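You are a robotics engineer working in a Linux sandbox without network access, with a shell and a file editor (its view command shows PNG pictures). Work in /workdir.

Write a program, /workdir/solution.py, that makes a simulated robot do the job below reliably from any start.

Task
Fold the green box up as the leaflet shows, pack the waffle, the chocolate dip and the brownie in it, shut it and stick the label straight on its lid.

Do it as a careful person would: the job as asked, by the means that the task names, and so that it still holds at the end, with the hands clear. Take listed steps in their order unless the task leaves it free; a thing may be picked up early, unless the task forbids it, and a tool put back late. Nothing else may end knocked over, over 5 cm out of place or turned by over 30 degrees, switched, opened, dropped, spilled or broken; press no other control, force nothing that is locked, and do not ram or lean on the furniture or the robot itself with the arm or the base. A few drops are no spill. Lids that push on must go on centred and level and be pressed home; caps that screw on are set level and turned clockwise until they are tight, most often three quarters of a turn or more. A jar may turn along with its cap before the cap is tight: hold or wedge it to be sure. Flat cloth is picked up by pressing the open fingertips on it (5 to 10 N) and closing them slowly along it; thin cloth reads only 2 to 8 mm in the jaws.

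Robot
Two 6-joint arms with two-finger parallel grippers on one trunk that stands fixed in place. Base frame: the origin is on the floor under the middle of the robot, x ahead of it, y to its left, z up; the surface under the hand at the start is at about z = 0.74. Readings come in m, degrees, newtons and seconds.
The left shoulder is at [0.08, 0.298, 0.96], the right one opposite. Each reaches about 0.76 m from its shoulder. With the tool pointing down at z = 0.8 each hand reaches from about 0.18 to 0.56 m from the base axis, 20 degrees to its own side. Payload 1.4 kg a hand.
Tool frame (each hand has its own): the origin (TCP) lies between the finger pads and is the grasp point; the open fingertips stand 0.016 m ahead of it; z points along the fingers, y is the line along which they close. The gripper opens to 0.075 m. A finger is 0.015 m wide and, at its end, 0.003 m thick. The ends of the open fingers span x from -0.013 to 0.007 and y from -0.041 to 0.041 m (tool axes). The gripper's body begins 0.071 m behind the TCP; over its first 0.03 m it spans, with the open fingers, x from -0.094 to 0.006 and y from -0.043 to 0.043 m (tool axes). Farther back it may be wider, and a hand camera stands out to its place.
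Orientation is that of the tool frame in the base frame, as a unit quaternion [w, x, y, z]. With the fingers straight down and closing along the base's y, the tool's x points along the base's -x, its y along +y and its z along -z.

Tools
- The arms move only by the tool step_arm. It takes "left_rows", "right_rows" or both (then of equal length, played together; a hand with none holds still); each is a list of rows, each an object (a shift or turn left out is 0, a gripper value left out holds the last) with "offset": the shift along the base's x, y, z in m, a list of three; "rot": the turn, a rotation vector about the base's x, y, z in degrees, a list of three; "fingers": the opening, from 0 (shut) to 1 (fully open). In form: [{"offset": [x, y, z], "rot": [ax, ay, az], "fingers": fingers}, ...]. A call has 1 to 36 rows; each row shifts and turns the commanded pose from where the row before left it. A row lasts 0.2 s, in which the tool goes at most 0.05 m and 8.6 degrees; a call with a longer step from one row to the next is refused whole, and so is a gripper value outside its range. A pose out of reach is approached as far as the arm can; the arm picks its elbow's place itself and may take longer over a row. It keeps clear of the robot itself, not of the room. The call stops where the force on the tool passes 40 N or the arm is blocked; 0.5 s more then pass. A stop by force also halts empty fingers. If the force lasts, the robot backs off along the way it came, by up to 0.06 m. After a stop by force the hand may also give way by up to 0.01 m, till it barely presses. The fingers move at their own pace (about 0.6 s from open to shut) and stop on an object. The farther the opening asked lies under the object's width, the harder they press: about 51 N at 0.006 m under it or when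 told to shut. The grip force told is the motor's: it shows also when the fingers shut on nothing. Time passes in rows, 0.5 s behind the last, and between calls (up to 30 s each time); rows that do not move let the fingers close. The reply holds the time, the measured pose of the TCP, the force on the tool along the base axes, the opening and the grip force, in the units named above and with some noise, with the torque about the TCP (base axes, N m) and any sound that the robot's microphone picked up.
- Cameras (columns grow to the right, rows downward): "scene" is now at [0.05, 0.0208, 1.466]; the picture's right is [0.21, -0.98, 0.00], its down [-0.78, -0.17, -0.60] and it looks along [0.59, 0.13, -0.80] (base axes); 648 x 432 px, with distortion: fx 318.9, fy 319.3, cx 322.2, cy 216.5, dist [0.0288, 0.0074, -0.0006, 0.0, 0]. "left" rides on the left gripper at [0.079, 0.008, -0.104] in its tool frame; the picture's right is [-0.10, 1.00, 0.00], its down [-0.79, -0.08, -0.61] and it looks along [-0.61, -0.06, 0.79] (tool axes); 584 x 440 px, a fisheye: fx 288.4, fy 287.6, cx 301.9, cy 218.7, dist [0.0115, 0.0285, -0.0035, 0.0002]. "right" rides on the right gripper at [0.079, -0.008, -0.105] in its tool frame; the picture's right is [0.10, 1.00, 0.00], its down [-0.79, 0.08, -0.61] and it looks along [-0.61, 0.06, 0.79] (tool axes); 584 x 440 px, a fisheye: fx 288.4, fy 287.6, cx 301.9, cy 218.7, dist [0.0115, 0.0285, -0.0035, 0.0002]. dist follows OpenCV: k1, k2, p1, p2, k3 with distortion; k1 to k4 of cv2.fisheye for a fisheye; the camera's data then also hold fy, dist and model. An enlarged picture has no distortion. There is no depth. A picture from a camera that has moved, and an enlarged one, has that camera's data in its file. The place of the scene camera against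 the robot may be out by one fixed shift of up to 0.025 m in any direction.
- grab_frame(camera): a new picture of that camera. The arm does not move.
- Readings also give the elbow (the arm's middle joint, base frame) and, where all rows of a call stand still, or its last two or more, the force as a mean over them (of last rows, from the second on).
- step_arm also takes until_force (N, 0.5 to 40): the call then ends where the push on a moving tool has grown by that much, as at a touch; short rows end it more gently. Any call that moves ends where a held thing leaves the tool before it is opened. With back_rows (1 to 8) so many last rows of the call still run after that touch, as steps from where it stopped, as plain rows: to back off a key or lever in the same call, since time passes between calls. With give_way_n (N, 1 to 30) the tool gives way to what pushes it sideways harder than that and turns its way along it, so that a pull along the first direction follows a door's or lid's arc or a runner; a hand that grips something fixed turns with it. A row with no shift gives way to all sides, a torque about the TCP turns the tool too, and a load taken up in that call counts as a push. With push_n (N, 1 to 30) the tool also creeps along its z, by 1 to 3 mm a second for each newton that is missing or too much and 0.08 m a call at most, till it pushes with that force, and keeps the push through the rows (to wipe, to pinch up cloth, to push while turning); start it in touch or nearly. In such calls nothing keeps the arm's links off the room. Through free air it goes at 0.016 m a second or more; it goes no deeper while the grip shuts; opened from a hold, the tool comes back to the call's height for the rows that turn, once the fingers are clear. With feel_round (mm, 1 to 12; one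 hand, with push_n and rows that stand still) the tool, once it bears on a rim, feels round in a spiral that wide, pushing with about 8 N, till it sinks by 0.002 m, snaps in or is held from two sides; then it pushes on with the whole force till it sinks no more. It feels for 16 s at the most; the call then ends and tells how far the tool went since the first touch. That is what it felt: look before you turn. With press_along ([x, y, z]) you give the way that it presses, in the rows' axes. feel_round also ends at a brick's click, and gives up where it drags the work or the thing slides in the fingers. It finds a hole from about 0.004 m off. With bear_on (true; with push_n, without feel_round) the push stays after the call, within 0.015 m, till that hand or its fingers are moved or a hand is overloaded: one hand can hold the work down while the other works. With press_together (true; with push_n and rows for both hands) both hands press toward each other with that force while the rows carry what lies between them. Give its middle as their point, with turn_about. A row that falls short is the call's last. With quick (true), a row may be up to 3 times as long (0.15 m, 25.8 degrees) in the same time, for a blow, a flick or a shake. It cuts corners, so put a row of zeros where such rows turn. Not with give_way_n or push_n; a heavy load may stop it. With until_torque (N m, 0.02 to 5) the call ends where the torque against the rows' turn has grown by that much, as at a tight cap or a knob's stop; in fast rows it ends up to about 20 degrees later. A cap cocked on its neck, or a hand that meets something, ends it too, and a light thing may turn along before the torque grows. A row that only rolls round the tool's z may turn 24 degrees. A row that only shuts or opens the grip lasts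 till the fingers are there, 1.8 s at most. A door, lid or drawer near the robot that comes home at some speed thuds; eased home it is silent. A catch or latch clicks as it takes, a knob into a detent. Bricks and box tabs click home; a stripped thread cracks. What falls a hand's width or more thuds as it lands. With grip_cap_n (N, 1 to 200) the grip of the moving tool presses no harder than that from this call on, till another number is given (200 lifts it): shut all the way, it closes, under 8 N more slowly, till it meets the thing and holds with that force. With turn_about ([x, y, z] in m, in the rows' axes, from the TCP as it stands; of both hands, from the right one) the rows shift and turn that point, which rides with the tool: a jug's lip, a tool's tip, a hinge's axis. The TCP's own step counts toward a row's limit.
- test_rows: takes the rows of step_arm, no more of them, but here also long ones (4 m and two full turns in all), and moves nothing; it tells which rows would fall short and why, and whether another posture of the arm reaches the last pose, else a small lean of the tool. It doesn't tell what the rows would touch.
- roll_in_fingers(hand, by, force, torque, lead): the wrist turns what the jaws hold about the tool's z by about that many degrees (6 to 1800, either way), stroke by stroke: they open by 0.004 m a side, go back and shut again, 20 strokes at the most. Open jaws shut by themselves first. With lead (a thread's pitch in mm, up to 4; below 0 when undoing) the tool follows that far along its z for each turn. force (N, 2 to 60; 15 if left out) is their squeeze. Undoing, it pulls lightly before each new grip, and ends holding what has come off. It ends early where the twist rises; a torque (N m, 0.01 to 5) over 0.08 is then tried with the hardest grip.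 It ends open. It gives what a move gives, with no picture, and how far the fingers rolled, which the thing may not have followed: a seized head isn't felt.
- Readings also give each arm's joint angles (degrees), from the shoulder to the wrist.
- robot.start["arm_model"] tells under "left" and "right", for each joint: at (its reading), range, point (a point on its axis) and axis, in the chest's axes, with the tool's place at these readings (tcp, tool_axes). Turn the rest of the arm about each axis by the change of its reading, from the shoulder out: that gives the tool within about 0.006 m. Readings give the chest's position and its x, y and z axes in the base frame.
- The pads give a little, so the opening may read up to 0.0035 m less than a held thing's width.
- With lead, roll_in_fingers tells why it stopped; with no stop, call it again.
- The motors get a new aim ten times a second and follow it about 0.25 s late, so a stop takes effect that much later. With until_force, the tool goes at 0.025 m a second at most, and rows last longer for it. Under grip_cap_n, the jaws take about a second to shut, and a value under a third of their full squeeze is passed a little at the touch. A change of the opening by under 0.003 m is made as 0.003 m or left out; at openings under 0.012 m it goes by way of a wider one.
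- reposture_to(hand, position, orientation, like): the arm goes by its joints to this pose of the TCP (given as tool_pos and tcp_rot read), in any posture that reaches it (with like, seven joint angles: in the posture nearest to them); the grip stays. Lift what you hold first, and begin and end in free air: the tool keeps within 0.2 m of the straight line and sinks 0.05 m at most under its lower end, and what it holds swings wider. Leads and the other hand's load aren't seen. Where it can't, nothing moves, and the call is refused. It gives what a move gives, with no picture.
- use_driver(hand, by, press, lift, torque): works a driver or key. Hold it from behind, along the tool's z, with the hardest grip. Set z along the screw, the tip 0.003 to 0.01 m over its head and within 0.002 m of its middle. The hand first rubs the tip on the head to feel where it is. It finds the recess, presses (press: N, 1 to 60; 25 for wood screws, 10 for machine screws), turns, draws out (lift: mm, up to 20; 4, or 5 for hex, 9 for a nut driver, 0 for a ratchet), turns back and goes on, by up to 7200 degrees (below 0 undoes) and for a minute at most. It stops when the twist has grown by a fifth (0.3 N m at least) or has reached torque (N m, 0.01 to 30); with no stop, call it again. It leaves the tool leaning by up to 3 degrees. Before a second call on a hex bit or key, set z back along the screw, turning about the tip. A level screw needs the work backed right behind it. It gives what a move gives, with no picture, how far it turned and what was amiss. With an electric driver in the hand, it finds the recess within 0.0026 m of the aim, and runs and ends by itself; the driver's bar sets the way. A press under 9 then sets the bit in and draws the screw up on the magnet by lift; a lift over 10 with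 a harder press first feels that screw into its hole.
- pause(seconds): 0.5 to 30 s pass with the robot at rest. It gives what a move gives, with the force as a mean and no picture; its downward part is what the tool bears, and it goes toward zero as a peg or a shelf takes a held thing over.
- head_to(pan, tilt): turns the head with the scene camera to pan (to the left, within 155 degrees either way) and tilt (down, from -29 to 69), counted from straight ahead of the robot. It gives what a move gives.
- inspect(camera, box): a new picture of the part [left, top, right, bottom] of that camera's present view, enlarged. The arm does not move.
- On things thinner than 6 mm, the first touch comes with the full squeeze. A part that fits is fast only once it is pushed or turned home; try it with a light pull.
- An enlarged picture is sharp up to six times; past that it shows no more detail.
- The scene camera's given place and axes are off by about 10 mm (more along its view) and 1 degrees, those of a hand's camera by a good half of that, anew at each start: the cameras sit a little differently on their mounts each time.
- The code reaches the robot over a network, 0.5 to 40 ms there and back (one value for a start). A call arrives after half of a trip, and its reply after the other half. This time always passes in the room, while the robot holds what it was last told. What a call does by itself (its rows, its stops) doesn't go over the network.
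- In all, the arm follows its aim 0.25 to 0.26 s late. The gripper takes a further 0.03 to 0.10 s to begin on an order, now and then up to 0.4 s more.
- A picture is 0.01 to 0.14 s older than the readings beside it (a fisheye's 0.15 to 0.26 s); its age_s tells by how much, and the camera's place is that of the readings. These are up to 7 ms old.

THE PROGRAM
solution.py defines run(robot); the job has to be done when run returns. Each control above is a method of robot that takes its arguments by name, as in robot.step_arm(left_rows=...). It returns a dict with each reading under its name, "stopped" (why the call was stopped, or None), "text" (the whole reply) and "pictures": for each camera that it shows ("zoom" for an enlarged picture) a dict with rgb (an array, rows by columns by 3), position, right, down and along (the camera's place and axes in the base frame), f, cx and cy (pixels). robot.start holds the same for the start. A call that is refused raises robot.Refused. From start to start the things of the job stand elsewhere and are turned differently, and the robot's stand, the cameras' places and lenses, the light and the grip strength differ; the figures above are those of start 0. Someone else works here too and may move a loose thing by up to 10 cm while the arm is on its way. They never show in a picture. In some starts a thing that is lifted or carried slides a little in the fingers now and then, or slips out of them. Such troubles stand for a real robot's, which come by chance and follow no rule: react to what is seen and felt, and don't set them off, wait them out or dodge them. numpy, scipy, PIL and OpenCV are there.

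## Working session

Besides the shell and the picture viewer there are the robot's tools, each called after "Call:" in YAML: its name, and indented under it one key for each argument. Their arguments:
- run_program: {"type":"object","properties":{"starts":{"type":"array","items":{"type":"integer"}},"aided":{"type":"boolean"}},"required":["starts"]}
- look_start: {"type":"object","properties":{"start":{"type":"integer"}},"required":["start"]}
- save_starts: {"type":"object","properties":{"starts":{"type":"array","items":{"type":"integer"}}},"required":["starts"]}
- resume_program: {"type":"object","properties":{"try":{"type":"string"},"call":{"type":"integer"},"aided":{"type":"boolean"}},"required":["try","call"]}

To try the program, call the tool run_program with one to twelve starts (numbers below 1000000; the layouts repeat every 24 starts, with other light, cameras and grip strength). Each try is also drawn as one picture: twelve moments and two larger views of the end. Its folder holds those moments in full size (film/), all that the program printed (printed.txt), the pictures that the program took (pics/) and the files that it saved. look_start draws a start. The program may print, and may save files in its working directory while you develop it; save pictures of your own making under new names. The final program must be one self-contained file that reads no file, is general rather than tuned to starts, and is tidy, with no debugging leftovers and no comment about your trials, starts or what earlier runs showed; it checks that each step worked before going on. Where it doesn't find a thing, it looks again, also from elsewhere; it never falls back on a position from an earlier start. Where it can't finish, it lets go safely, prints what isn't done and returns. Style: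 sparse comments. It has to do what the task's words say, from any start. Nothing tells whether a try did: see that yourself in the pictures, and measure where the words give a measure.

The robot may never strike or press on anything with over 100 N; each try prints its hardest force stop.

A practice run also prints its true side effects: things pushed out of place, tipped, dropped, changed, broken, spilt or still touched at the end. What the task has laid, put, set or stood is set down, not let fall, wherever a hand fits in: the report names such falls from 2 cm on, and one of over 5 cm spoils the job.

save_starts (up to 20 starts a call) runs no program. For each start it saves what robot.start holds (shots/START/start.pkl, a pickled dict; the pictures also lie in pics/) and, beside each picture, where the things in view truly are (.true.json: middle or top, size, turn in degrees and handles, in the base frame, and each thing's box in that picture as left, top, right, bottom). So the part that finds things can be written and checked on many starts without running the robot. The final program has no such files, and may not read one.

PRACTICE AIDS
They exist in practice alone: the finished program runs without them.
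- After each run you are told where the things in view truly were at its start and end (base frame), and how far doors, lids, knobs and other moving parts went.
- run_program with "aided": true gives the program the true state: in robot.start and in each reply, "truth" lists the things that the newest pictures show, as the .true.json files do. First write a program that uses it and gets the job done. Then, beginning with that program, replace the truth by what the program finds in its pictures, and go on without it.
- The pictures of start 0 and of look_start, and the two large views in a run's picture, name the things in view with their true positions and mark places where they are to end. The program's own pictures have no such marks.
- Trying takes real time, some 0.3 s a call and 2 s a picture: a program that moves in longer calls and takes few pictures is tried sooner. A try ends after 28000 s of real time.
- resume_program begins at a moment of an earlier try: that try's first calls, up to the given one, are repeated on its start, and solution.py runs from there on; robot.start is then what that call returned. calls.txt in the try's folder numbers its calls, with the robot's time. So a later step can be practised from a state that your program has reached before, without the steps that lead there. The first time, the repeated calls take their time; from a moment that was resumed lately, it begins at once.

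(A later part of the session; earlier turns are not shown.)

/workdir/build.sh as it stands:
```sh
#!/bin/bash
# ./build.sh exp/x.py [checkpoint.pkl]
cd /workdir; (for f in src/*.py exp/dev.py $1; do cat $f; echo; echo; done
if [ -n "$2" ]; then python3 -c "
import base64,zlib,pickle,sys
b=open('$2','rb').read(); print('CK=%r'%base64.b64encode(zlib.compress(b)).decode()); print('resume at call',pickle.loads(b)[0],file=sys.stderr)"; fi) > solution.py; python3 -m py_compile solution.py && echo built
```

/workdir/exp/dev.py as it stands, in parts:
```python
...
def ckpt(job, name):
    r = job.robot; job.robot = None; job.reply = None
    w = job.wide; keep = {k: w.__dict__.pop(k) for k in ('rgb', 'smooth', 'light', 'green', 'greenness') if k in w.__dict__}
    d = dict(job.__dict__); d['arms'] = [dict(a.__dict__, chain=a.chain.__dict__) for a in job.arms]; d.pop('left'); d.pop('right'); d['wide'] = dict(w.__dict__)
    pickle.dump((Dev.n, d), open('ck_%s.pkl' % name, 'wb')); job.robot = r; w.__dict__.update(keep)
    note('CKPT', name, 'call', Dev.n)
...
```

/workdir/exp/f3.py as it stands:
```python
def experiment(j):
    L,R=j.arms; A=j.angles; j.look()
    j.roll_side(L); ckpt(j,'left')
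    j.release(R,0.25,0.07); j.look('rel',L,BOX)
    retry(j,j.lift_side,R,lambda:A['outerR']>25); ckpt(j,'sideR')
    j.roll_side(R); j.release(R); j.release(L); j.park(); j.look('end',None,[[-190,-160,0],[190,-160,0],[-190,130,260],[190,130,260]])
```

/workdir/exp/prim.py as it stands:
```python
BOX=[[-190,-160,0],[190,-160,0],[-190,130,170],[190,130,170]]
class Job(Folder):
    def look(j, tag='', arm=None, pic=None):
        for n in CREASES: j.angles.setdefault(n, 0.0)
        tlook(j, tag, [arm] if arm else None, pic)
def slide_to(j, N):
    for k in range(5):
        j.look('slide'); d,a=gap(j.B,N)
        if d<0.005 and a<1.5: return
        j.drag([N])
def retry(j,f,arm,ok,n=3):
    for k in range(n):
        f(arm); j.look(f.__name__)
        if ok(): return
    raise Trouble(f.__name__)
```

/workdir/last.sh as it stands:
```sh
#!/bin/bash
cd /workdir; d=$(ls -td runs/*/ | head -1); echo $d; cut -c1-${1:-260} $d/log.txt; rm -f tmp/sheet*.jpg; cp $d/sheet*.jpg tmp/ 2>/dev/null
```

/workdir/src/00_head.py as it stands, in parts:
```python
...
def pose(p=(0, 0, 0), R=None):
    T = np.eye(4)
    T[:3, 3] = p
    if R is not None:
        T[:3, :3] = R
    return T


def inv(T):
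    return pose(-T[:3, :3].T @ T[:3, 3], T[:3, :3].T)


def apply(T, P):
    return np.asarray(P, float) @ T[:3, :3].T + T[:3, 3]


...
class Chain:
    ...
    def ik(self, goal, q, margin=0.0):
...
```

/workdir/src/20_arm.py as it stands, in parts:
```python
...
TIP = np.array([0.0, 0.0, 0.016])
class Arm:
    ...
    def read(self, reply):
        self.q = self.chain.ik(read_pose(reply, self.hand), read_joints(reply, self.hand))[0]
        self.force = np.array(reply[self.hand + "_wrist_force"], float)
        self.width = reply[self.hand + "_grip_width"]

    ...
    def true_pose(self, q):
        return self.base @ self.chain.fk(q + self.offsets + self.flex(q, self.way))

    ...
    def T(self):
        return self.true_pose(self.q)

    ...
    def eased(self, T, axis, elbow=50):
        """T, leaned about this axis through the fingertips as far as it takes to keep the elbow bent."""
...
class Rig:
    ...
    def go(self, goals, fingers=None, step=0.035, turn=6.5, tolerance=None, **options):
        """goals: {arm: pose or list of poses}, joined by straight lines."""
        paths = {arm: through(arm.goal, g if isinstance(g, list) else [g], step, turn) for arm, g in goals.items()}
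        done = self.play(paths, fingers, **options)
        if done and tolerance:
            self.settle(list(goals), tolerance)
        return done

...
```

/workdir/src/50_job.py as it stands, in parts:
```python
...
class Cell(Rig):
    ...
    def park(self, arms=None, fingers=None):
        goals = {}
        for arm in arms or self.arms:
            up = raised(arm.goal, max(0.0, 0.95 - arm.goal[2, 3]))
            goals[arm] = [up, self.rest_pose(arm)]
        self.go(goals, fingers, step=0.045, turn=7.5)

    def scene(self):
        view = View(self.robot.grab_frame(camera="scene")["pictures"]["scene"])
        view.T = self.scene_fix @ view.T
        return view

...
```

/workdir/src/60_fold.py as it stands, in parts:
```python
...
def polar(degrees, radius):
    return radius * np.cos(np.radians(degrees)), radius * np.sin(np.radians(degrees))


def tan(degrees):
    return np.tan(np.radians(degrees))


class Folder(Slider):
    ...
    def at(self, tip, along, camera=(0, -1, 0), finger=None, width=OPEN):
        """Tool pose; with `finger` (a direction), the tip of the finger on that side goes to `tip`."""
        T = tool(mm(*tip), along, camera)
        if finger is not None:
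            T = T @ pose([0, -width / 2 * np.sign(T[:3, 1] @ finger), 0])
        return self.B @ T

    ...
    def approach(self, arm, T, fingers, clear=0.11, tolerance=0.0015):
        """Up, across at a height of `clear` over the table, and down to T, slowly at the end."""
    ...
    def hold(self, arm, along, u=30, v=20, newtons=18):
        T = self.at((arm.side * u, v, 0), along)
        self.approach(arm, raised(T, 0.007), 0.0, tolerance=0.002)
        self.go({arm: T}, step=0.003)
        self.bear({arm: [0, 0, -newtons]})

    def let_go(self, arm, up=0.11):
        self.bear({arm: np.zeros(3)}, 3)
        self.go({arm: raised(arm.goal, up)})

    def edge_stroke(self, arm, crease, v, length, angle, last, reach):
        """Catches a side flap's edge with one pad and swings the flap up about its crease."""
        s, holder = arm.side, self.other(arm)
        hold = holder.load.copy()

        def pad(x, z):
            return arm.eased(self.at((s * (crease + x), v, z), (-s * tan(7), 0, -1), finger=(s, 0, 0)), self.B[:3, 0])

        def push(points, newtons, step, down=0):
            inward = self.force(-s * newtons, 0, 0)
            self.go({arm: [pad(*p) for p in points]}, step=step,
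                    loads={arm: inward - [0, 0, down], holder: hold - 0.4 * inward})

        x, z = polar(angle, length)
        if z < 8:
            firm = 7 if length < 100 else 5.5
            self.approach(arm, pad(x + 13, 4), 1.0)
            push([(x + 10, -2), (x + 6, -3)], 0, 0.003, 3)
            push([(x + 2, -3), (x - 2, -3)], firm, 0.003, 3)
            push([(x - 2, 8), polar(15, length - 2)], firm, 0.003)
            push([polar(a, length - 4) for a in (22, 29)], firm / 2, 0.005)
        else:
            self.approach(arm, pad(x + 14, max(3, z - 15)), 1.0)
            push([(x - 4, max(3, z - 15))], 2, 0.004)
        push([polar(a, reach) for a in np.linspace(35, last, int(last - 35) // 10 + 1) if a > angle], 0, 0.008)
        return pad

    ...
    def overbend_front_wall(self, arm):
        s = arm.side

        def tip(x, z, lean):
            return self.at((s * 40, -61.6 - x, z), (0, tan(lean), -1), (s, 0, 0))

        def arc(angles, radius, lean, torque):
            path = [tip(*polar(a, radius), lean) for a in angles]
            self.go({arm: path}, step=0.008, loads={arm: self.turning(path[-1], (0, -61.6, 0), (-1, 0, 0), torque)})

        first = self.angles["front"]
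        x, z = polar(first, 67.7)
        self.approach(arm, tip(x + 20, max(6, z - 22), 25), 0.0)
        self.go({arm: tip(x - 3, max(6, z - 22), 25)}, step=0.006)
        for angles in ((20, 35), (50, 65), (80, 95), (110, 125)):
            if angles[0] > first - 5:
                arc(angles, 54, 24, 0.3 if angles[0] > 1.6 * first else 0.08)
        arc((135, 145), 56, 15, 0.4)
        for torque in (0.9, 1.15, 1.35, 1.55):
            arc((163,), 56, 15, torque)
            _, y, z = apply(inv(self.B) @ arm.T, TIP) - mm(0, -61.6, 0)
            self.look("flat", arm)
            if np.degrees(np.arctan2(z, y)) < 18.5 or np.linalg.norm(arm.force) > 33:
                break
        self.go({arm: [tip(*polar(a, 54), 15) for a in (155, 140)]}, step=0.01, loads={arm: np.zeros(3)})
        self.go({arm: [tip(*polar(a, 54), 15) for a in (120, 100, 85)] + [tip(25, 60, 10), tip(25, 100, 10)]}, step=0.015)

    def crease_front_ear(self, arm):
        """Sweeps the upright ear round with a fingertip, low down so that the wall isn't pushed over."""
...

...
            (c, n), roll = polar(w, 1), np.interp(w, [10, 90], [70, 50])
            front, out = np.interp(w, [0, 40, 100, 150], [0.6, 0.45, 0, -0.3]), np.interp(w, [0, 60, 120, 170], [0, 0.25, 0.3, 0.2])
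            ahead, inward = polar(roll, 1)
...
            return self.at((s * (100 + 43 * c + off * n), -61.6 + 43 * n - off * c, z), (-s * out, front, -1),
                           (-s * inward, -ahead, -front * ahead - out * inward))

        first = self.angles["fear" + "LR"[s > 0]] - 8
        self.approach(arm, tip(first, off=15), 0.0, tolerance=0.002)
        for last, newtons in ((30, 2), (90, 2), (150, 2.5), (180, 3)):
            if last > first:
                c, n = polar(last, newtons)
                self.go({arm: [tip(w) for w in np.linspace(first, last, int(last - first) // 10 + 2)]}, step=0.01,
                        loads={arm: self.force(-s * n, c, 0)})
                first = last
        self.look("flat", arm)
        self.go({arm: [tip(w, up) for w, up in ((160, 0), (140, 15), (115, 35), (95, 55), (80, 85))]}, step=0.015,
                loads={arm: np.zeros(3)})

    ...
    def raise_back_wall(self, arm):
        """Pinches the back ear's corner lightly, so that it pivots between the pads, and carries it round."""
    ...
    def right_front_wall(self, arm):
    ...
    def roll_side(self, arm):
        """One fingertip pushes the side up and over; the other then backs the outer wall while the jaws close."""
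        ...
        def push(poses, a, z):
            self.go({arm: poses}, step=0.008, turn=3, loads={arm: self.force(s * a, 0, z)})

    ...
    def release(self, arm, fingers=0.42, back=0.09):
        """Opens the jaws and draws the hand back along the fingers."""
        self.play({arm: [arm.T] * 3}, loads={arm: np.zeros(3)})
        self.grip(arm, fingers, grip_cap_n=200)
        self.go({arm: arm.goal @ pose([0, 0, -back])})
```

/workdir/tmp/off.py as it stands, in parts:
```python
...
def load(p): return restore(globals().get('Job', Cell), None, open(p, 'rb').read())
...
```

```bash
cd /workdir && python3 - <<'EOF'
p='src/60_fold.py'; s=open(p).read()
old=s[s.index("        def tip(w, z=10, off=4):"):s.index("        first = self.angles[\"fear\"")]
new='''        wall = min(self.angles["front"], 86) - 4

        def tip(w, up=0, off=4):
            (c, n), roll = polar(w, 1), np.interp(w, [10, 90], [70, 50])
            front, out = np.interp(w, [0, 40, 100, 150], [0.6, 0.45, 0, -0.3]), np.interp(w, [0, 60, 120, 170], [0, 0.25, 0.3, 0.2])
            ahead, inward = polar(roll, 1)
            z = 12 + up + max(0, 43 * n * np.cos(np.radians(wall)))
            return self.at((s * (100 + 43 * c + off * n), -61.6 + 43 * n - off * c, z), (-s * out, front, -1),
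                           (-s * inward, -ahead, -front * ahead - out * inward))

'''
s=s.replace(old,new)
s=s.replace("[tip(w, z) for w, z in ((160, 12), (140, 30), (115, 50), (95, 70), (80, 100))]","[tip(w, up) for w, up in ((160, 0), (140, 15), (115, 35), (95, 55), (80, 85))]")
s=s.replace("""        s = arm.side

        wall = min""","""        s, wall = arm.side, min""").replace("s, wall = arm.side, min = min","s, wall = arm.side, min").replace("s, wall = arm.side, min(self","s, wall = arm.side, min(self")
open(p,'w').write(s)
EOF
grep -n "s, wall = arm.side" -A3 src/60_fold.py
cat > exp/f2.py <<'EOF'
TALL=[[-190,-160,0],[190,-160,0],[-190,130,260],[190,130,260]]
def upright(j,arm):
    if j.angles['front']<85: j.right_front_wall(arm); j.look('r')
def experiment(j):
    L,R=j.arms; A=j.angles; j.look()
    j.let_go(R); j.park([R]); j.hold(L,(0.3,0.65,-1),23,17); j.look('held')
    retry(j,j.crease_back_ear,R,lambda:A['bearR']>85)
    upright(j,R)
    retry(j,j.crease_front_ear,R,lambda:A['fearR']>86,2); ckpt(j,'earR')
    retry(j,j.lift_side,R,lambda:A['outerR']>25); ckpt(j,'sideR')
    upright(j,R)
    j.raise_back_wall(R); j.go({L:[L.goal@pose([0,0,-0.12])]}); j.look('free',R); ckpt(j,'free')
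    if A['back']<80: return
    j.roll_side(L); ckpt(j,'left')
    j.release(R,0.25,0.07); j.look('rel',L,BOX); ckpt(j,'rel')
    j.roll_side(R); j.release(R); j.release(L); j.park(); j.look('end',None,TALL)
EOF
./build.sh "exp/prim.py exp/f2.py" runs/047_start0/ck_sideL.pkl
```

```text
155:        s, wall = arm.side, min(self.angles["front"], 86) - 4
156-
157-        def tip(w, up=0, off=4):
158-            (c, n), roll = polar(w, 1), np.interp(w, [10, 90], [70, 50])
builtresume at call 140
```

Call:
resume_program:
  try: "runs/047_start0"
  call: 140
  aided: true

```text
start 0: the program ran to its end; ended at 284 s after 44 calls; force stops 0; side effects: waffle box is still touched; picture: runs/048_start0/film.png
truly, at the start (base frame, m): green box middle [0.432, 0.085, 0.741], turned -76.0 degrees; waffle middle [0.457, 0.403, 0.749], turned 129.0 degrees; green box inside top [0.435, 0.086, 0.743], turned -76.0 degrees; chocolate dip middle [0.32, 0.573, 0.748], turned -28.0 degrees; brownie middle [0.336, 0.398, 0.748], turned 170.0 degrees; label middle [0.402, -0.283, 0.815], turned -84.0 degrees; label feeder middle [0.439, -0.279, 0.777], turned -84.0 degrees; green box left inner wall middle [0.379, 0.29, 0.741], turned to 0.0 degrees (shut 90.0, open 0.0); green box left front ear middle [0.309, 0.185, 0.741], turned to -0.0 degrees (shut 90.0, open 0.0); green box left wall top middle [0.388, 0.255, 0.741], turned to 0.0 degrees (shut 90.0, open 0.0); green box left outer wall middle [0.397, 0.219, 0.741], turned to 0.0 degrees (shut 90.0, open 0.0); green box left back ear middle [0.491, 0.233, 0.741], turned to 0.0 degrees (shut 90.0, open 0.0); green box front wall middle [0.339, 0.062, 0.741], turned to 0.0 degrees (shut 90.0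, open 0.0); green box right inner wall middle [0.485, -0.119, 0.741], turned to 0.0 degrees (shut 90.0, open 0.0); green box back wall middle [0.524, 0.109, 0.741], turned to -0.0 degrees (shut 90.0, open 0.0); green box right front ear middle [0.372, -0.062, 0.741], turned to -0.0 degrees (shut 90.0, open 0.0)
truly, at the end (base frame, m): green box middle [0.423, 0.068, 0.741], turned -91.0 degrees; waffle middle [0.457, 0.403, 0.749], turned 129.0 degrees; green box inside top [0.427, 0.068, 0.743], turned -91.0 degrees; chocolate dip middle [0.32, 0.573, 0.748], turned -28.0 degrees; brownie middle [0.336, 0.398, 0.748], turned 170.0 degrees; label middle [0.402, -0.283, 0.815], turned -84.0 degrees; green box back wall middle [0.518, 0.066, 0.741], turned to 0.0 degrees (shut 90.0, open 0.0); green box front wall middle [0.347, 0.069, 0.772], turned to 65.5 degrees (shut 90.0, open 0.0); green box left front ear middle [0.375, 0.168, 0.783], turned to 91.9 degrees (shut 90.0, open 0.0); green box right front ear middle [0.362, -0.051, 0.779], turned to 42.3 degrees (shut 90.0, open 0.0); green box left outer wall middle [0.425, 0.201, 0.759], turned to 30.9 degrees (shut 90.0, open 0.0); green box left back ear middle [0.519, 0.165, 0.769], turned to 93.1 degrees (shut 90.0, open 0.0); green box right outer wall middle [0.42, -0.069, 0.742], turned to 0.0 degrees (shut 90.0, open 0.0); green box left wall top middle [0.426, 0.232, 0.779], turned to 16.9 degrees (shut 90.0, open 0.0); green box right back ear middle [0.515, -0.031, 0.769], turned to 94.9 degrees (shut 90.0, open 0.0); green box right wall top middle [0.42, -0.107, 0.742], turned to -0.0 degrees (shut 90.0, open 0.0)
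truly, parts that move: green box left inner wall turns from 90 (shut) to 0 (open) degrees: 0 at the start, 0 to 11.2 on the way, 1.3 at the end; green box left front ear turns from 90 (shut) to 0 (open) degrees: -0 at the start, -78.5 to 172 on the way, 91.9 at the end; green box left wall top turns from 90 (shut) to 0 (open) degrees: 0 at the start, 0 to 36.2 on the way, 16.9 at the end; green box left outer wall turns from 90 (shut) to 0 (open) degrees: 0 at the start, -0.1 to 70.4 on the way, 30.9 at the end; green box left back ear turns from 90 (shut) to 0 (open) degrees: 0 at the start, 0 to 172 on the way, 93.1 at the end; green box front wall turns from 90 (shut) to 0 (open) degrees: 0 at the start, 0 to 161.6 on the way, 65.5 at the end; green box right inner wall turns from 90 (shut) to 0 (open) degrees: 0 at the start, 0 to 0 on the way, -0 at the end; green box back wall turns from 90 (shut) to 0 (open) degrees: -0 at the start, -0 to -0 on the way, 0 at the end
```

```bash
cd /workdir && ./last.sh 300
```

```text
runs/048_start0/
[141]  box [0.422, 0.068, 0.741] -91 tilt 0 | F=81 feL=92 beL=93 tL=17 iL=1 feR=-36 beR=1 
[149] held box [0.423, 0.067, 0.741] -91 tilt 0 | F=81 feL=92 beL=93 oL=31 tL=17 iL=1 feR=-36 beR=1 
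[158] flat box [0.423, 0.068, 0.741] -91 tilt 0 | F=81 feL=92 beL=93 oL=31 tL=17 beR=172 wR=1 r tip [22.7 86.4 10.2] err [0.8 2.7 2. ] F [-0.  1.  9.] w75
[160] crease_back_ear box [0.423, 0.068, 0.741] -91 tilt 0 | F=81 feL=92 beL=93 oL=31 tL=17 beR=95 wR=1 
[163] righted box [0.423, 0.068, 0.741] -91 tilt 0 | F=92 feL=92 beL=93 oL=31 tL=17 feR=-36 beR=95 r tip [ 67.7 -73.9  50.6] err [ 2.7 -5.9  0.6] F [ 4. -8.  3.] w0
[165] r box [0.423, 0.068, 0.741] -91 tilt 0 | F=84 feL=92 beL=93 oL=31 tL=17 iL=1 feR=-36 beR=95 
[174] flat box [0.423, 0.068, 0.741] -91 tilt 0 | F=65 feL=92 beL=93 oL=31 tL=17 feR=42 beR=95 r tip [ 60.8 -68.3  12. ] err [  3.8 -10.7   0. ] F [-1.  5.  0.] w0
[176] crease_front_ear box [0.423, 0.068, 0.741] -91 tilt 0 | F=66 feL=92 beL=93 oL=31 tL=17 feR=42 beR=95 
[182] flat box [0.423, 0.068, 0.741] -91 tilt 0 | F=63 feL=92 beL=93 oL=31 tL=17 feR=42 beR=95 r tip [ 60.5 -68.9  12.6] err [  3.5 -11.3   0.6] F [-2.  5.  0.] w0
[184] crease_front_ear box [0.423, 0.068, 0.741] -91 tilt 0 | F=66 feL=92 beL=93 oL=31 tL=17 feR=42 beR=95 
[184] Traceback (most recent call last):
  File "solution.py", line 1083, in run
    experiment(job)
    ~~~~~~~~~~^^^^^
  File "solution.py", line 1145, in experiment
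    retry(j,j.crease_front_ear,R,lambda:A['fearR']>86,2); ckpt(j,'earR')
    ~~~~~^^^^^^^^^^^^^^^^^^^^^^^^^^^^^^^^^^^^^^^^^^^^^^^
  File "solution.py", line 1134, in retry
    raise Trouble(f.__name__)
<run_path>.Trouble: crease_front_ear

[184] CKPT end call 184
```

```bash
cd /workdir && cat > tmp/mv.py <<'EOF'
# python3 tmp/mv.py RUN first last : tips in box frame per step_arm call
exec(open('/workdir/tmp/off.py').read())
run=sys.argv[1]; j=load('runs/%s/ck_end.pkl'%run); M=pickle.load(open('runs/%s/moves.pkl'%run,'rb'))
for k,(h,told,read,q,F,tq,aim,way) in list(enumerate(M))[int(sys.argv[2]):int(sys.argv[3])]:
    a=j.arms[h=='right']; a.way=way; a.strain=np.zeros(6); qq=a.chain.ik(read,q)[0]
    f=lambda q: np.round(apply(inv(j.B)@a.true_pose(q),TIP)*1000,1)
    print(k,h[0],'tip',f(qq),'aim',f(aim),'F',np.round(j.B[:3,:3].T@F),'q',np.round(np.degrees(qq)),'dq',np.round(np.degrees(qq-aim),1))
EOF
python3 tmp/mv.py 048_start0 24 42
```

```text
24 r tip [ 125.  -104.4    9.1] aim [ 121.1 -102.2   12. ] F [-1.  0.  2.] q [ 50.  23. 140.  -5. 114. 112.] dq [-0.   0.2  0.4  0.1  0.2  0. ]
25 r tip [ 123.3 -102.4   10.6] aim [ 121.2 -102.2   11.5] F [ 1. -0. -2.] q [ 50.  23. 140.  -5. 114. 112.] dq [-0.1  0.1  0.1  0.2  0.2 -0. ]
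26 r tip [ 119.4 -100.3   13.5] aim [ 121.2 -102.2   11.5] F [ 1.  0. -2.] q [ 50.  23. 139.  -5. 114. 112.] dq [ 0.1 -0.1 -0.4  0.3  0.4  0.1]
27 r tip [ 119.7 -102.7   12.3] aim [ 122.1 -101.8   11.5] F [-1.  2. -1.] q [ 50.  23. 140.  -6. 113. 113.] dq [ 0.2 -0.1  0.3 -0.7 -0.4  0.2]
28 r tip [134.6 -31.6  22. ] aim [138.5 -43.2  16.2] F [ 2. -4.  1.] q [ 34.  26. 132.  -7. 100.  91.] dq [-0.1  0.1 -0.6 -1.7  0.7  0.7]
29 r tip [92.1 -8.7 26.6] aim [103.3 -18.3  19.6] F [ 1. -3.  1.] q [ 28.  41. 100.  24.  78.  74.] dq [ 0.3 -0.2 -0.6 -2.2 -1.   0.3]
30 r tip [ 60.3 -46.6  19.1] aim [ 65.6 -35.5  15.9] F [ 3. -4.  0.] q [31. 59. 71. 59. 69. 79.] dq [ 0.8 -0.   0.2  1.2 -1.6 -0.2]
31 r tip [ 61.6 -69.5  12.1] aim [ 57.7 -57.7  11.8] F [-1.  5.  0.] q [33. 57. 75. 58. 71. 82.] dq [ 0.1  0.4  0.1  2.5 -0.9 -0.2]
32 r tip [110.5 -20.9 104.2] aim [111.7 -20.4 103.7] F [-1.  3.  0.] q [ 28.  27. 101.  36.  81.  76.] dq [ 0.1  0.2 -0.4  0.5 -0.1  0.3]
33 r tip [146.9 -52.5  22. ] aim [144.4 -49.9  23.7] F [0. 1. 1.] q [ 33.  23. 134.  -3.  98.  88.] dq [ 0.1 -0.   0.   0.9  0.4  0.1]
34 r tip [144.3 -49.   23.3] aim [145.2 -49.3  23.6] F [1. 1. 2.] q [ 33.  24. 134.  -4.  98.  88.] dq [ 0.1  0.1  0.1 -0.4 -0.1  0.2]
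35 r tip [ 91.1 -11.   39.3] aim [103.3 -18.3  32.9] F [ 1. -3.  0.] q [ 28.  39. 100.  26.  78.  74.] dq [ 0.5 -0.2 -0.4 -2.4 -1.1  0.3]
36 r tip [ 59.4 -45.3  26. ] aim [ 65.6 -35.5  22.5] F [ 2. -4.  1.] q [31. 58. 70. 60. 69. 79.] dq [ 0.8  0.2 -0.4  1.5 -1.5 -0.1]
37 r tip [ 61.3 -70.1  12.7] aim [ 57.7 -57.7  11.8] F [-2.  5.  0.] q [33. 57. 75. 58. 71. 82.] dq [ 0.2  0.3  0.1  2.6 -0.9 -0.3]
38 r tip [111.4 -20.8 117.1] aim [111.8 -20.4 116.8] F [-2.  3. -0.] q [ 28.  26. 100.  39.  81.  75.] dq [ 0.   0.2 -0.4  0.5 -0.1  0. ]
```

```bash
cd /workdir && python3 - <<'EOF'
p='src/60_fold.py'; s=open(p).read()
s=s.replace("max(0, 43 * n * np.cos","max(0, 35 * n * np.cos").replace("(s * (100 + 43 * c + off * n), -61.6 + 43 * n - off * c, z)","(s * (100 + 35 * c + off * n), -61.6 + 35 * n - off * c, z)")
s=s.replace("((30, 2), (90, 2), (150, 2.5), (180, 3))","((30, 1), (90, 1.3), (150, 2.5), (180, 4))").replace("z = 12 + up","z = 11 + up")
open(p,'w').write(s)
EOF
./build.sh "exp/prim.py exp/f2.py" runs/047_start0/ck_sideL.pkl
```

```text
builtresume at call 140
```

Call:
resume_program:
  try: "runs/047_start0"
  call: 140
  aided: true

```text
start 0: the program ran to its end; ended at 340 s after 74 calls; force stops 0; side effects: waffle box is still touched; picture: runs/049_start0/film.png
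truly, at the start (base frame, m): green box middle [0.432, 0.085, 0.741], turned -76.0 degrees; waffle middle [0.457, 0.403, 0.749], turned 129.0 degrees; green box inside top [0.435, 0.086, 0.743], turned -76.0 degrees; chocolate dip middle [0.32, 0.573, 0.748], turned -28.0 degrees; brownie middle [0.336, 0.398, 0.748], turned 170.0 degrees; label middle [0.402, -0.283, 0.815], turned -84.0 degrees; label feeder middle [0.439, -0.279, 0.777], turned -84.0 degrees; green box left inner wall middle [0.379, 0.29, 0.741], turned to 0.0 degrees (shut 90.0, open 0.0); green box left front ear middle [0.309, 0.185, 0.741], turned to -0.0 degrees (shut 90.0, open 0.0); green box left wall top middle [0.388, 0.255, 0.741], turned to 0.0 degrees (shut 90.0, open 0.0); green box left outer wall middle [0.397, 0.219, 0.741], turned to 0.0 degrees (shut 90.0, open 0.0); green box left back ear middle [0.491, 0.233, 0.741], turned to 0.0 degrees (shut 90.0, open 0.0); green box front wall middle [0.339, 0.062, 0.741], turned to 0.0 degrees (shut 90.0, open 0.0); green box right inner wall middle [0.485, -0.119, 0.741], turned to 0.0 degrees (shut 90.0, open 0.0); green box back wall middle [0.524, 0.109, 0.741], turned to -0.0 degrees (shut 90.0, open 0.0); green box right front ear middle [0.372, -0.062, 0.741], turned to -0.0 degrees (shut 90.0, open 0.0)
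truly, at the end (base frame, m): green box middle [0.424, 0.067, 0.741], turned -91.0 degrees; waffle middle [0.457, 0.403, 0.749], turned 129.0 degrees; green box inside top [0.428, 0.067, 0.743], turned -91.0 degrees; chocolate dip middle [0.32, 0.573, 0.748], turned -28.0 degrees; brownie middle [0.336, 0.398, 0.748], turned 170.0 degrees; label middle [0.402, -0.283, 0.815], turned -84.0 degrees; green box back wall middle [0.52, 0.065, 0.741], turned to 0.0 degrees (shut 90.0, open 0.0); green box front wall middle [0.349, 0.068, 0.772], turned to 65.6 degrees (shut 90.0, open 0.0); green box left front ear middle [0.376, 0.167, 0.783], turned to 91.9 degrees (shut 90.0, open 0.0); green box left outer wall middle [0.427, 0.199, 0.759], turned to 31.0 degrees (shut 90.0, open 0.0); green box left back ear middle [0.52, 0.163, 0.769], turned to 93.1 degrees (shut 90.0, open 0.0); green box left wall top middle [0.427, 0.231, 0.779], turned to 16.9 degrees (shut 90.0, open 0.0); green box right front ear middle [0.372, -0.032, 0.783], turned to 91.0 degrees (shut 90.0, open 0.0); green box right back ear middle [0.516, -0.033, 0.769], turned to 94.5 degrees (shut 90.0, open 0.0); green box right outer wall middle [0.422, -0.071, 0.742], turned to 0.0 degrees (shut 90.0, open 0.0); green box right wall top middle [0.421, -0.108, 0.742], turned to -0.0 degrees (shut 90.0, open 0.0)
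truly, parts that move: green box left inner wall turns from 90 (shut) to 0 (open) degrees: 0 at the start, 0 to 1.3 on the way, 1.3 at the end; green box left front ear turns from 90 (shut) to 0 (open) degrees: -0 at the start, -0 to 91.9 on the way, 91.9 at the end; green box left wall top turns from 90 (shut) to 0 (open) degrees: 0 at the start, 0 to 17 on the way, 16.9 at the end; green box left outer wall turns from 90 (shut) to 0 (open) degrees: 0 at the start, 0 to 31.3 on the way, 31 at the end; green box left back ear turns from 90 (shut) to 0 (open) degrees: 0 at the start, 0 to 93.1 on the way, 93.1 at the end; green box front wall turns from 90 (shut) to 0 (open) degrees: 0 at the start, 0 to 92.2 on the way, 65.6 at the end; green box right inner wall turns from 90 (shut) to 0 (open) degrees: 0 at the start, 0 to 0 on the way, 0 at the end; green box back wall turns from 90 (shut) to 0 (open) degrees: -0 at the start, -0 to -0 on the way, 0 at the end
```

```bash
cd /workdir && ./last.sh 300
```

```text
runs/049_start0/
[141]  box [0.422, 0.068, 0.741] -91 tilt 0 | F=81 feL=92 beL=93 tL=17 iL=1 feR=-36 beR=1 
[149] held box [0.424, 0.066, 0.741] -91 tilt 0 | F=81 feL=92 beL=93 oL=31 tL=17 iL=1 feR=-36 beR=1 
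[159] flat box [0.424, 0.067, 0.741] -91 tilt 0 | F=81 feL=92 beL=93 oL=31 tL=17 beR=172 wR=1 r tip [22.1 87.  10.2] err [0.6 3.1 2. ] F [-1.  1.  9.] w75
[161] crease_back_ear box [0.424, 0.067, 0.741] -91 tilt 0 | F=81 feL=92 beL=93 oL=31 tL=17 iL=1 beR=94 wR=1 
[164] righted box [0.424, 0.067, 0.741] -91 tilt 0 | F=92 feL=92 beL=93 oL=31 tL=17 feR=-36 beR=94 r tip [ 67.4 -74.3  50.4] err [ 2.2 -6.3  0.4] F [ 4. -8.  2.] w0
[166] r box [0.424, 0.067, 0.741] -91 tilt 0 | F=84 feL=92 beL=93 oL=31 tL=17 iL=1 feR=-36 beR=94 
[173] flat box [0.424, 0.067, 0.741] -91 tilt 0 | F=51 feL=92 beL=93 oL=31 tL=17 feR=172 beR=94 r tip [ 68.7 -67.7  12.3] err [  3.7 -10.1   1.3] F [-0.  7.  0.] w0
[175] crease_front_ear box [0.424, 0.067, 0.741] -91 tilt 0 | F=66 feL=92 beL=93 oL=31 tL=17 feR=91 beR=94 
[175] CKPT earR call 175
[186] up box [0.424, 0.067, 0.741] -91 tilt 0 | F=66 feL=92 beL=93 oL=31 tL=17 iL=1 feR=91 beR=94 r tip [ 50.3  -0.2 122.6] err [ 1.2 -0.2 -2.8] F [-3.  4.  1.] w75
[188] lift_side box [0.424, 0.067, 0.741] -91 tilt 0 | F=66 feL=92 beL=93 oL=31 tL=17 iL=1 feR=91 beR=94 
[199] up box [0.424, 0.067, 0.741] -91 tilt 0 | F=66 feL=92 beL=93 oL=31 tL=17 iL=1 feR=91 beR=94 r tip [ 50.3   0.1 123. ] err [ 1.2  0.1 -2.3] F [-3.  4.  0.] w75
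[201] lift_side box [0.424, 0.067, 0.741] -91 tilt 0 | F=66 feL=92 beL=93 oL=31 tL=17 feR=91 beR=94 
[212] up box [0.424, 0.067, 0.741] -91 tilt 0 | F=66 feL=92 beL=93 oL=31 tL=17 iL=1 feR=91 beR=94 r tip [ 50.1  -1.2 122.4] err [ 1.  -1.2 -3. ] F [-2.  5.  0.] w75
[214] lift_side box [0.424, 0.067, 0.741] -91 tilt 0 | F=66 feL=92 beL=93 oL=31 tL=17 feR=91 beR=94 
[214] Traceback (most recent call last):
  File "solution.py", line 1083, in run
    experiment(job)
    ~~~~~~~~~~^^^^^
  File "solution.py", line 1146, in experiment
    retry(j,j.lift_side,R,lambda:A['outerR']>25); ckpt(j,'sideR')
    ~~~~~^^^^^^^^^^^^^^^^^^^^^^^^^^^^^^^^^^^^^^^
  File "solution.py", line 1134, in retry
    raise Trouble(f.__name__)
<run_path>.Trouble: lift_side

[214] CKPT end call 214
```

```bash
cd /workdir && python3 tmp/mv.py 049_start0 30 52
```

```text
30 r tip [ 69.7 -69.4  12.4] aim [ 65.8 -57.6  10.7] F [-0.  7.  0.] q [32. 56. 76. 57. 71. 81.] dq [ 0.   0.2  0.3  2.5 -1.   0. ]
31 r tip [110.2 -28.2 101.8] aim [110.7 -28.  101.4] F [-0.  3. -0.] q [ 28.  26. 103.  35.  81.  76.] dq [-0.1  0.1 -0.1  0.1 -0.5 -0. ]
32 r tip [217.5   2.9  20.6] aim [217.5  -0.4   9. ] F [-1. -1.  7.] q [18. 45. 90. 42. 84. 18.] dq [ 0.1 -1.3 -0.8  1.6  0.5 -0. ]
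33 r tip [213.8   5.4  11.2] aim [217.9  -0.3   8.8] F [-1. -0. 10.] q [18. 46. 90. 39. 83. 18.] dq [ 0.3 -0.3 -0.4 -0.8 -0.1 -0.1]
34 r tip [214.1   5.4  11.1] aim [217.8   0.1   8.8] F [-2.  1. 11.] q [18. 46. 90. 40. 83. 17.] dq [ 0.3 -0.2 -0.4 -0.7 -0.  -0.1]
35 r tip [214.7   5.2  11. ] aim [217.8   0.1   8.8] F [-4.  1. 10.] q [18. 46. 90. 40. 84. 17.] dq [ 0.2 -0.3 -0.3 -0.7  0.1 -0.1]
36 r tip [215.2   4.1  11. ] aim [217.8   0.1   8.8] F [-5.  0. 10.] q [18. 46. 90. 40. 83. 17.] dq [ 0.2 -0.3 -0.2 -0.5  0.  -0.2]
37 l tip [-24.4  10.4  -4.1] aim [-22.3  14.8   0.5] F [ 2. -0. 22.] q [ 26.  34. 126. -17.  88.  29.] dq [-0.2  0.4  0.5 -0.1 -0.5 -0.4]
38 r tip [216.4   6.5   8.5] aim [211.7   0.3   2.1] F [-1. -4. 13.] q [18. 46. 89. 40. 85. 19.] dq [-0.1 -0.8 -0.6  0.6  1.9  0. ]
39 l tip [-22.7  12.7  -1.8] aim [-25.1  15.8  -0. ] F [-2. -1. 20.] q [ 26.  34. 125. -17.  88.  30.] dq [ 0.1  0.2  0.1 -0.1 -0.8 -0.2]
40 r tip [203.6   7.3   4.2] aim [204.5   0.6   1.9] F [ 6. -1. 10.] q [19. 48. 89. 39. 83. 20.] dq [-0.4 -0.1 -0.4 -0.6 -0.3  0.8]
41 l tip [-22.7  12.8  -1.7] aim [-25.1  15.8  -0. ] F [-3. -2. 20.] q [ 26.  34. 125. -17.  88.  30.] dq [ 0.1  0.2  0.1 -0.1 -0.7 -0.1]
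42 r tip [176.9  -0.8  35.2] aim [199.9   0.7  39.6] F [ 1.  0. -2.] q [21. 45. 86. 44. 78. 22.] dq [ 0.6  1.4 -0.5 -1.9 -5.3  1.5]
43 l tip [-23.   11.3  -3.1] aim [-22.8  15.    0.4] F [-1. -1. 20.] q [ 26.  34. 125. -16.  88.  30.] dq [-0.1  0.4  0.1  0.3 -0.7 -0.2]
44 r tip [176.2  -0.4  64. ] aim [184.8   0.4  69.8] F [ 0.  1. -2.] q [22. 43. 82. 51. 81. 22.] dq [-0.   1.4 -0.5 -0.7 -2.5  0.6]
45 l tip [-24.6  10.3  -4.2] aim [-22.3  14.8   0.5] F [ 0. -2. 23.] q [ 26.  34. 126. -17.  88.  30.] dq [-0.3  0.4  0.5 -0.  -0.7 -0.2]
46 r tip [ 50.3  -0.2 122.6] aim [ 49.9   0.1 124.9] F [-3.  4.  1.] q [37. 50. 54. 66. 88. 37.] dq [-0.1  0.4 -0.2  0.2 -0.2 -0. ]
47 r tip [186.6   5.7 151.4] aim [189.3   0.7 149.7] F [-0. -0. -1.] q [21. 37. 72. 67. 83. 22.] dq [-0.   0.1 -0.6 -0.6 -0.2  0.4]
48 r tip [215.    4.4  18.6] aim [218.3  -0.1   8.8] F [-2.  1.  5.] q [18. 45. 90. 41. 83. 18.] dq [ 0.  -1.2 -0.5  0.5 -0.4  0. ]
49 r tip [213.4   5.3  11.6] aim [217.1  -0.6   9. ] F [-2. -0.  8.] q [18. 46. 90. 40. 83. 18.] dq [ 0.2 -0.2 -0.6 -0.5 -0.  -0. ]
50 r tip [213.9   5.   11.5] aim [216.9  -0.2   9. ] F [-3.  0.  8.] q [18. 46. 90. 40. 84. 17.] dq [ 0.2 -0.3 -0.4 -0.6  0.1 -0.2]
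51 r tip [214.4   4.6  11.2] aim [216.9  -0.2   9. ] F [-4.  1. 11.] q [18. 46. 90. 40. 84. 17.] dq [ 0.2 -0.2 -0.4 -0.5  0.2 -0.2]
```

View /workdir/runs/049_start0/film.png

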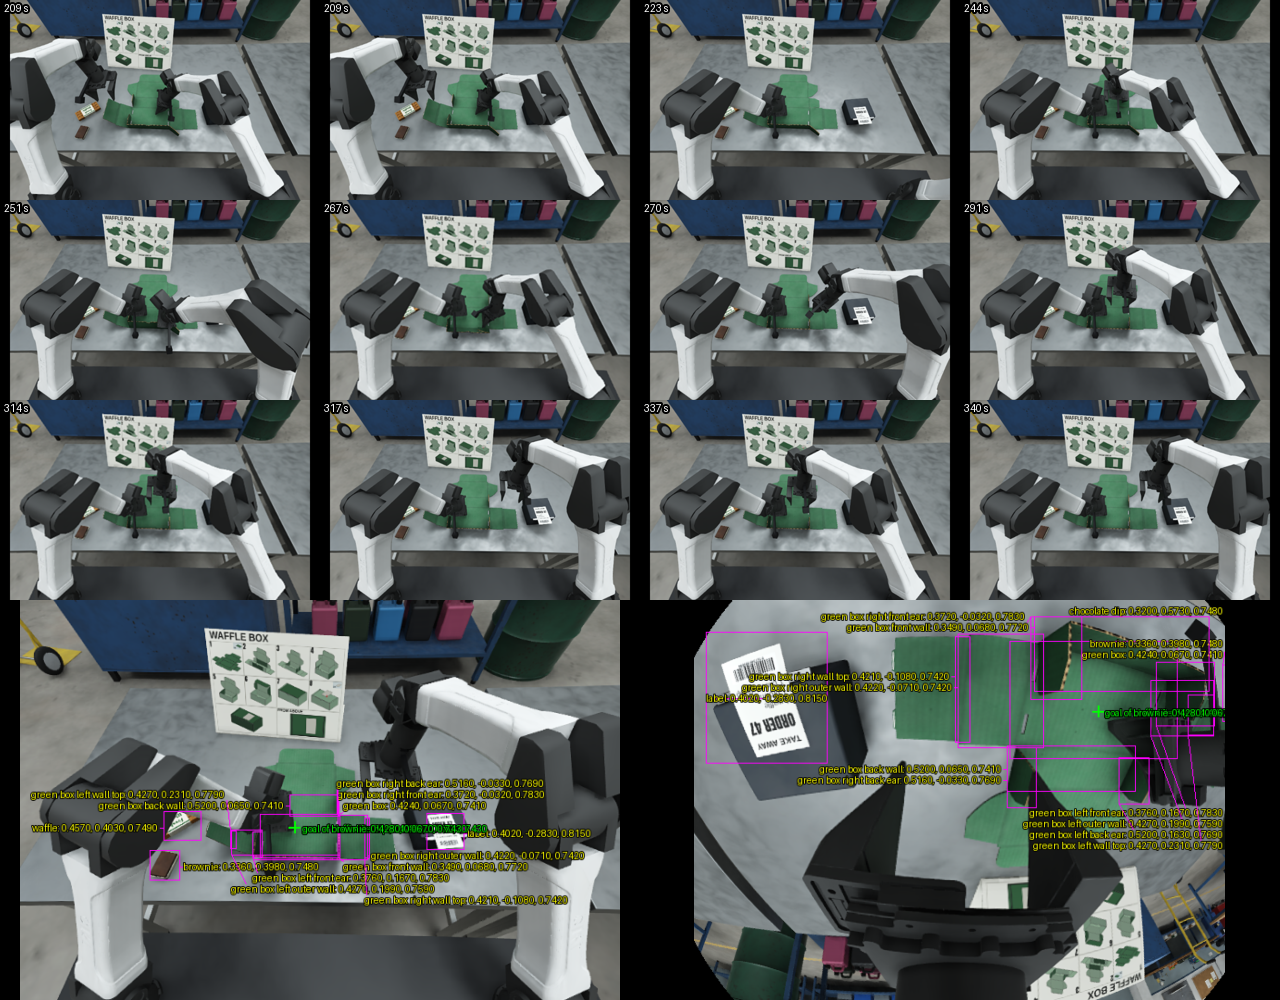

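```bash
cd /workdir; cat tmp/lay.py; python3 - <<'EOF'
import json,glob
for s in range(24):
    f=glob.glob('/workdir/shots/%d/pics/*scene.true.json'%s)[0]; t=json.load(open(f))
    t=t if isinstance(t,list) else t.get('things',t)
    d={x['name']:x for x in t}
    g=lambda n:('%.2f,%+.2f,%4.0f'%(*d[n].get('centre',d[n].get('middle'))[:2],d[n]['yaw'])) if n in d else '      ---      '
    print('%2d'%s,'box',g('green box'),'| feed',g('label feeder'),'| waf',g('waffle'),'| dip',g('chocolate dip')[:10],'| br',g('brownie'))
EOF
```

```text
import sys,pickle,json,glob
exec(open('src/00_head.py').read()); exec(open('src/10_model.py').read())
ims=[]
c=0.004
for s in range(24):
    st=pickle.load(open(f'shots/{s}/start.pkl','rb')); v=View(st['pictures']['scene'])
    xs=np.arange(0.95,0.08,-c); ys=np.arange(0.75,-0.65,-c)
    g=np.stack([np.repeat(xs[:,None],len(ys),1),np.repeat(ys[None],len(xs),0),np.full((len(xs),len(ys)),TABLE)],-1)
    p=v.project(g).astype(np.float32); im=cv2.remap(v.rgb[:,:,::-1].copy(),p[...,0],p[...,1],cv2.INTER_LINEAR)
    im=(255*(im/255.)**0.7).astype(np.uint8)
    px=lambda x,y:(int((0.75-y)/c),int((0.95-x)/c))
    th={}
    for f in glob.glob(f'shots/{s}/pics/*.true.json'):
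        for t in json.load(open(f))['things']: th[t['name']]=t
    for n,col in (('waffle',(0,165,255)),('brownie',(0,0,255)),('chocolate dip',(255,0,255)),('label feeder',(255,255,0))):
        if n in th:
            t=th[n]; P=np.array([[a*t['size'][0]/2,b*t['size'][1]/2,0] for a,b in ((1,1),(1,-1),(-1,-1),(-1,1))])@rz(t['yaw']).T+t['centre']
            cv2.polylines(im,[np.array([px(*q[:2]) for q in P])],True,col,1)
    for x in (0.2,0.3,0.4,0.5): cv2.line(im,px(x,0.02),px(x,-0.02),(0,255,255),1)
    cv2.putText(im,str(s),(3,16),0,0.6,(0,255,255),2); ims.append(im)
cv2.imwrite('tmp/a.jpg',np.vstack([np.hstack(ims[i:i+5]+[ims[0]*0]*(5-len(ims[i:i+5]))) for i in range(0,24,5)]))
 0 box 0.43,+0.09, -76 | feed 0.44,-0.28, -84 | waf 0.46,+0.40, 129 | dip 0.32,+0.57 | br 0.34,+0.40, 170
 1 box 0.41,+0.06,-147 | feed 0.50,-0.32,-122 | waf 0.52,+0.43, 133 | dip 0.34,+0.30 | br 0.26,+0.51, -56
 2 box 0.40,-0.06, -89 | feed 0.42,-0.44,-121 | waf 0.74,+0.21,  39 | dip 0.38,+0.24 | br 0.62,+0.25,  58
 3 box 0.32,+0.00, -81 | feed       ---       | waf 0.61,+0.26, -84 | dip 0.38,+0.33 | br 0.27,+0.31,  22
 4 box 0.47,-0.07, -49 | feed 0.53,-0.46, -99 | waf 0.61,+0.28,-153 | dip 0.41,+0.31 | br 0.42,+0.20, 177
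 5 box 0.42,+0.04, -87 | feed       ---       | waf 0.51,+0.36,  88 | dip 0.61,+0.38 | br 0.41,+0.44, 129
 6 box 0.46,+0.21, 160 | feed 0.35,-0.20, -95 | waf 0.49,+0.48,  83 | dip 0.34,+0.43 | br 0.28,+0.53, -27
 7 box 0.42,+0.12, -94 | feed       ---       | waf 0.76,+0.31,  55 | dip 0.42,+0.48 | br 0.58,+0.41,  15
 8 box 0.39,-0.04, -96 | feed       ---       | waf 0.61,+0.25,  59 | dip 0.51,+0.39 | br 0.40,+0.30, 111
 9 box 0.40,-0.03, -87 | feed       ---       | waf 0.61,+0.25, -78 | dip 0.50,+0.40 | br 0.38,+0.33,  -4
10 box 0.47,+0.07,-149 | feed 0.32,-0.36,-125 | waf 0.50,+0.40, -54 | dip 0.26,+0.27 | br 0.37,+0.35,-104
11 box 0.45,-0.02, -63 | feed       ---       | waf 0.58,+0.38, -44 | dip 0.41,+0.35 | br 0.29,+0.27,-159
12 box 0.42,-0.10,-109 | feed       ---       | waf 0.46,+0.34, 160 | dip 0.37,+0.18 | br 0.47,+0.23,-139
13 box 0.55,+0.03,  59 | feed       ---       | waf 0.54,+0.40, -91 | dip 0.41,+0.32 | br       ---      
14 box 0.50,-0.05,  31 | feed 0.45,-0.37, -90 | waf 0.53,+0.29, 174 | dip 0.48,+0.39 | br 0.37,+0.42, 159
15 box 0.46,-0.04,-118 | feed 0.42,-0.40, -96 | waf 0.74,+0.23,  78 | dip 0.41,+0.29 | br 0.29,+0.38, 167
16 box 0.48,+0.03,-150 | feed 0.35,-0.27,-103 | waf 0.57,+0.35, -28 | dip 0.38,+0.43 | br 0.32,+0.32, 173
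17 box 0.48,-0.02,-134 | feed       ---       | waf 0.57,+0.29,  78 | dip 0.32,+0.40 | br 0.45,+0.24,  65
18 box 0.40,+0.07,-122 | feed       ---       | waf 0.64,+0.27, -68 | dip 0.49,+0.38 | br 0.39,+0.34,  45
19 box 0.46,-0.08,-119 | feed       ---       | waf 0.63,+0.27, 133 | dip 0.49,+0.28 | br 0.40,+0.41,  42
20 box 0.41,+0.04, -92 | feed       ---       | waf 0.60,+0.29, -44 | dip 0.42,+0.47 | br 0.41,+0.34,  55
21 box 0.44,-0.03, -90 | feed       ---       | waf 0.59,+0.23,  52 | dip 0.64,+0.35 | br 0.51,+0.36,  21
22 box 0.46,-0.01,-149 | feed 0.38,-0.36, -90 | waf 0.58,+0.25, 130 | dip 0.43,+0.38 | br 0.33,+0.29, -67
23 box 0.54,-0.01, 115 | feed 0.42,-0.30, -74 | waf 0.72,+0.31,  55 | dip 0.43,+0.49 | br 0.46,+0.33,  28
```

```bash
cd /workdir && python3 - <<'EOF'
p='src/60_fold.py'; s=open(p).read()
s=s.replace("""        def pad(x, z):
            return arm.eased(self.at((s * (crease + x), v, z), (-s * tan(7), 0, -1), finger=(s, 0, 0)), self.B[:3, 0])
""","""        def pad(x, z):
            lean = 7 if length < 100 else np.interp(x, [110, 135], [7, 1])
            return arm.eased(self.at((s * (crease + x), v, z), (-s * tan(lean), 0, -1), finger=(s, 0, 0)), self.B[:3, 0])
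""")
s=s.replace("""self.approach(arm, pad(x + 13, 4), 1.0)
            push([(x + 10, -2), (x + 6, -3)], 0, 0.003, 3)""","""self.approach(arm, pad(x + 10, 4), 1.0)
            push([(x + 9, -2), (x + 6, -3)], 0, 0.003, 3)""")
s=s.replace("(150, 2.5), (180, 4))","(150, 2.2), (180, 2.5))")
open(p,'w').write(s)
p='exp/f2.py'; s=open(p).read()
a=s.index("    j.let_go(R)"); b=s.index("    retry(j,j.lift_side")
open('exp/f3.py','w').write(s[:a]+s[b:])
EOF
./build.sh "exp/prim.py exp/f3.py" runs/049_start0/ck_earR.pkl
```

```text
builtresume at call 175
```

Call:
resume_program:
  try: "runs/049_start0"
  call: 175
  aided: true

```text
start 0: the program ran to its end; ended at 413 s after 88 calls; force stops 0; side effects: none; picture: runs/050_start0/film.png
truly, at the start (base frame, m): green box middle [0.432, 0.085, 0.741], turned -76.0 degrees; waffle middle [0.457, 0.403, 0.749], turned 129.0 degrees; green box inside top [0.435, 0.086, 0.743], turned -76.0 degrees; chocolate dip middle [0.32, 0.573, 0.748], turned -28.0 degrees; brownie middle [0.336, 0.398, 0.748], turned 170.0 degrees; label middle [0.402, -0.283, 0.815], turned -84.0 degrees; label feeder middle [0.439, -0.279, 0.777], turned -84.0 degrees; green box left inner wall middle [0.379, 0.29, 0.741], turned to 0.0 degrees (shut 90.0, open 0.0); green box left front ear middle [0.309, 0.185, 0.741], turned to -0.0 degrees (shut 90.0, open 0.0); green box left wall top middle [0.388, 0.255, 0.741], turned to 0.0 degrees (shut 90.0, open 0.0); green box left outer wall middle [0.397, 0.219, 0.741], turned to 0.0 degrees (shut 90.0, open 0.0); green box left back ear middle [0.491, 0.233, 0.741], turned to 0.0 degrees (shut 90.0, open 0.0); green box front wall middle [0.339, 0.062, 0.741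], turned to 0.0 degrees (shut 90.0, open 0.0); green box right inner wall middle [0.485, -0.119, 0.741], turned to 0.0 degrees (shut 90.0, open 0.0); green box back wall middle [0.524, 0.109, 0.741], turned to -0.0 degrees (shut 90.0, open 0.0); green box right front ear middle [0.372, -0.062, 0.741], turned to -0.0 degrees (shut 90.0, open 0.0)
truly, at the end (base frame, m): green box middle [0.427, 0.072, 0.741], turned -92.0 degrees; waffle middle [0.457, 0.403, 0.749], turned 129.0 degrees; green box inside top [0.431, 0.072, 0.743], turned -92.0 degrees; chocolate dip middle [0.32, 0.573, 0.748], turned -28.0 degrees; brownie middle [0.336, 0.398, 0.748], turned 170.0 degrees; label middle [0.402, -0.283, 0.815], turned -84.0 degrees; label feeder middle [0.439, -0.279, 0.777], turned -84.0 degrees; green box left wall top middle [0.431, 0.172, 0.81], turned to 80.4 degrees (shut 90.0, open 0.0); green box left lid wing middle [0.496, 0.187, 0.87], turned to 0.0 degrees (shut 90.0, open 0.0); green box left front ear middle [0.396, 0.174, 0.775], turned to 89.6 degrees (shut 90.0, open 0.0); green box left outer wall middle [0.431, 0.176, 0.776], turned to 89.7 degrees (shut 90.0, open 0.0); green box left inner wall middle [0.43, 0.168, 0.777], turned to 98.9 degrees (shut 90.0, open 0.0); green box left back ear middle [0.465, 0.171, 0.775], turned to 89.6 degrees (shut 90.0, open 0.0)
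truly, parts that move: green box left inner wall turns from 90 (shut) to 0 (open) degrees: 0 at the start, 0 to 110.5 on the way, 98.9 at the end; green box left front ear turns from 90 (shut) to 0 (open) degrees: -0 at the start, -0 to 91.9 on the way, 89.6 at the end; green box left wall top turns from 90 (shut) to 0 (open) degrees: 0 at the start, 0 to 96.1 on the way, 80.4 at the end; green box left outer wall turns from 90 (shut) to 0 (open) degrees: 0 at the start, 0 to 90.4 on the way, 89.7 at the end; green box left back ear turns from 90 (shut) to 0 (open) degrees: 0 at the start, 0 to 93.1 on the way, 89.6 at the end; green box front wall turns from 90 (shut) to 0 (open) degrees: 0 at the start, 0 to 92.2 on the way, 87.1 at the end; green box right inner wall turns from 90 (shut) to 0 (open) degrees: 0 at the start, 0 to 107.5 on the way, 99.8 at the end; green box back wall turns from 90 (shut) to 0 (open) degrees: -0 at the start, -0 to 88.3 on the way, 88.3 at the end
```

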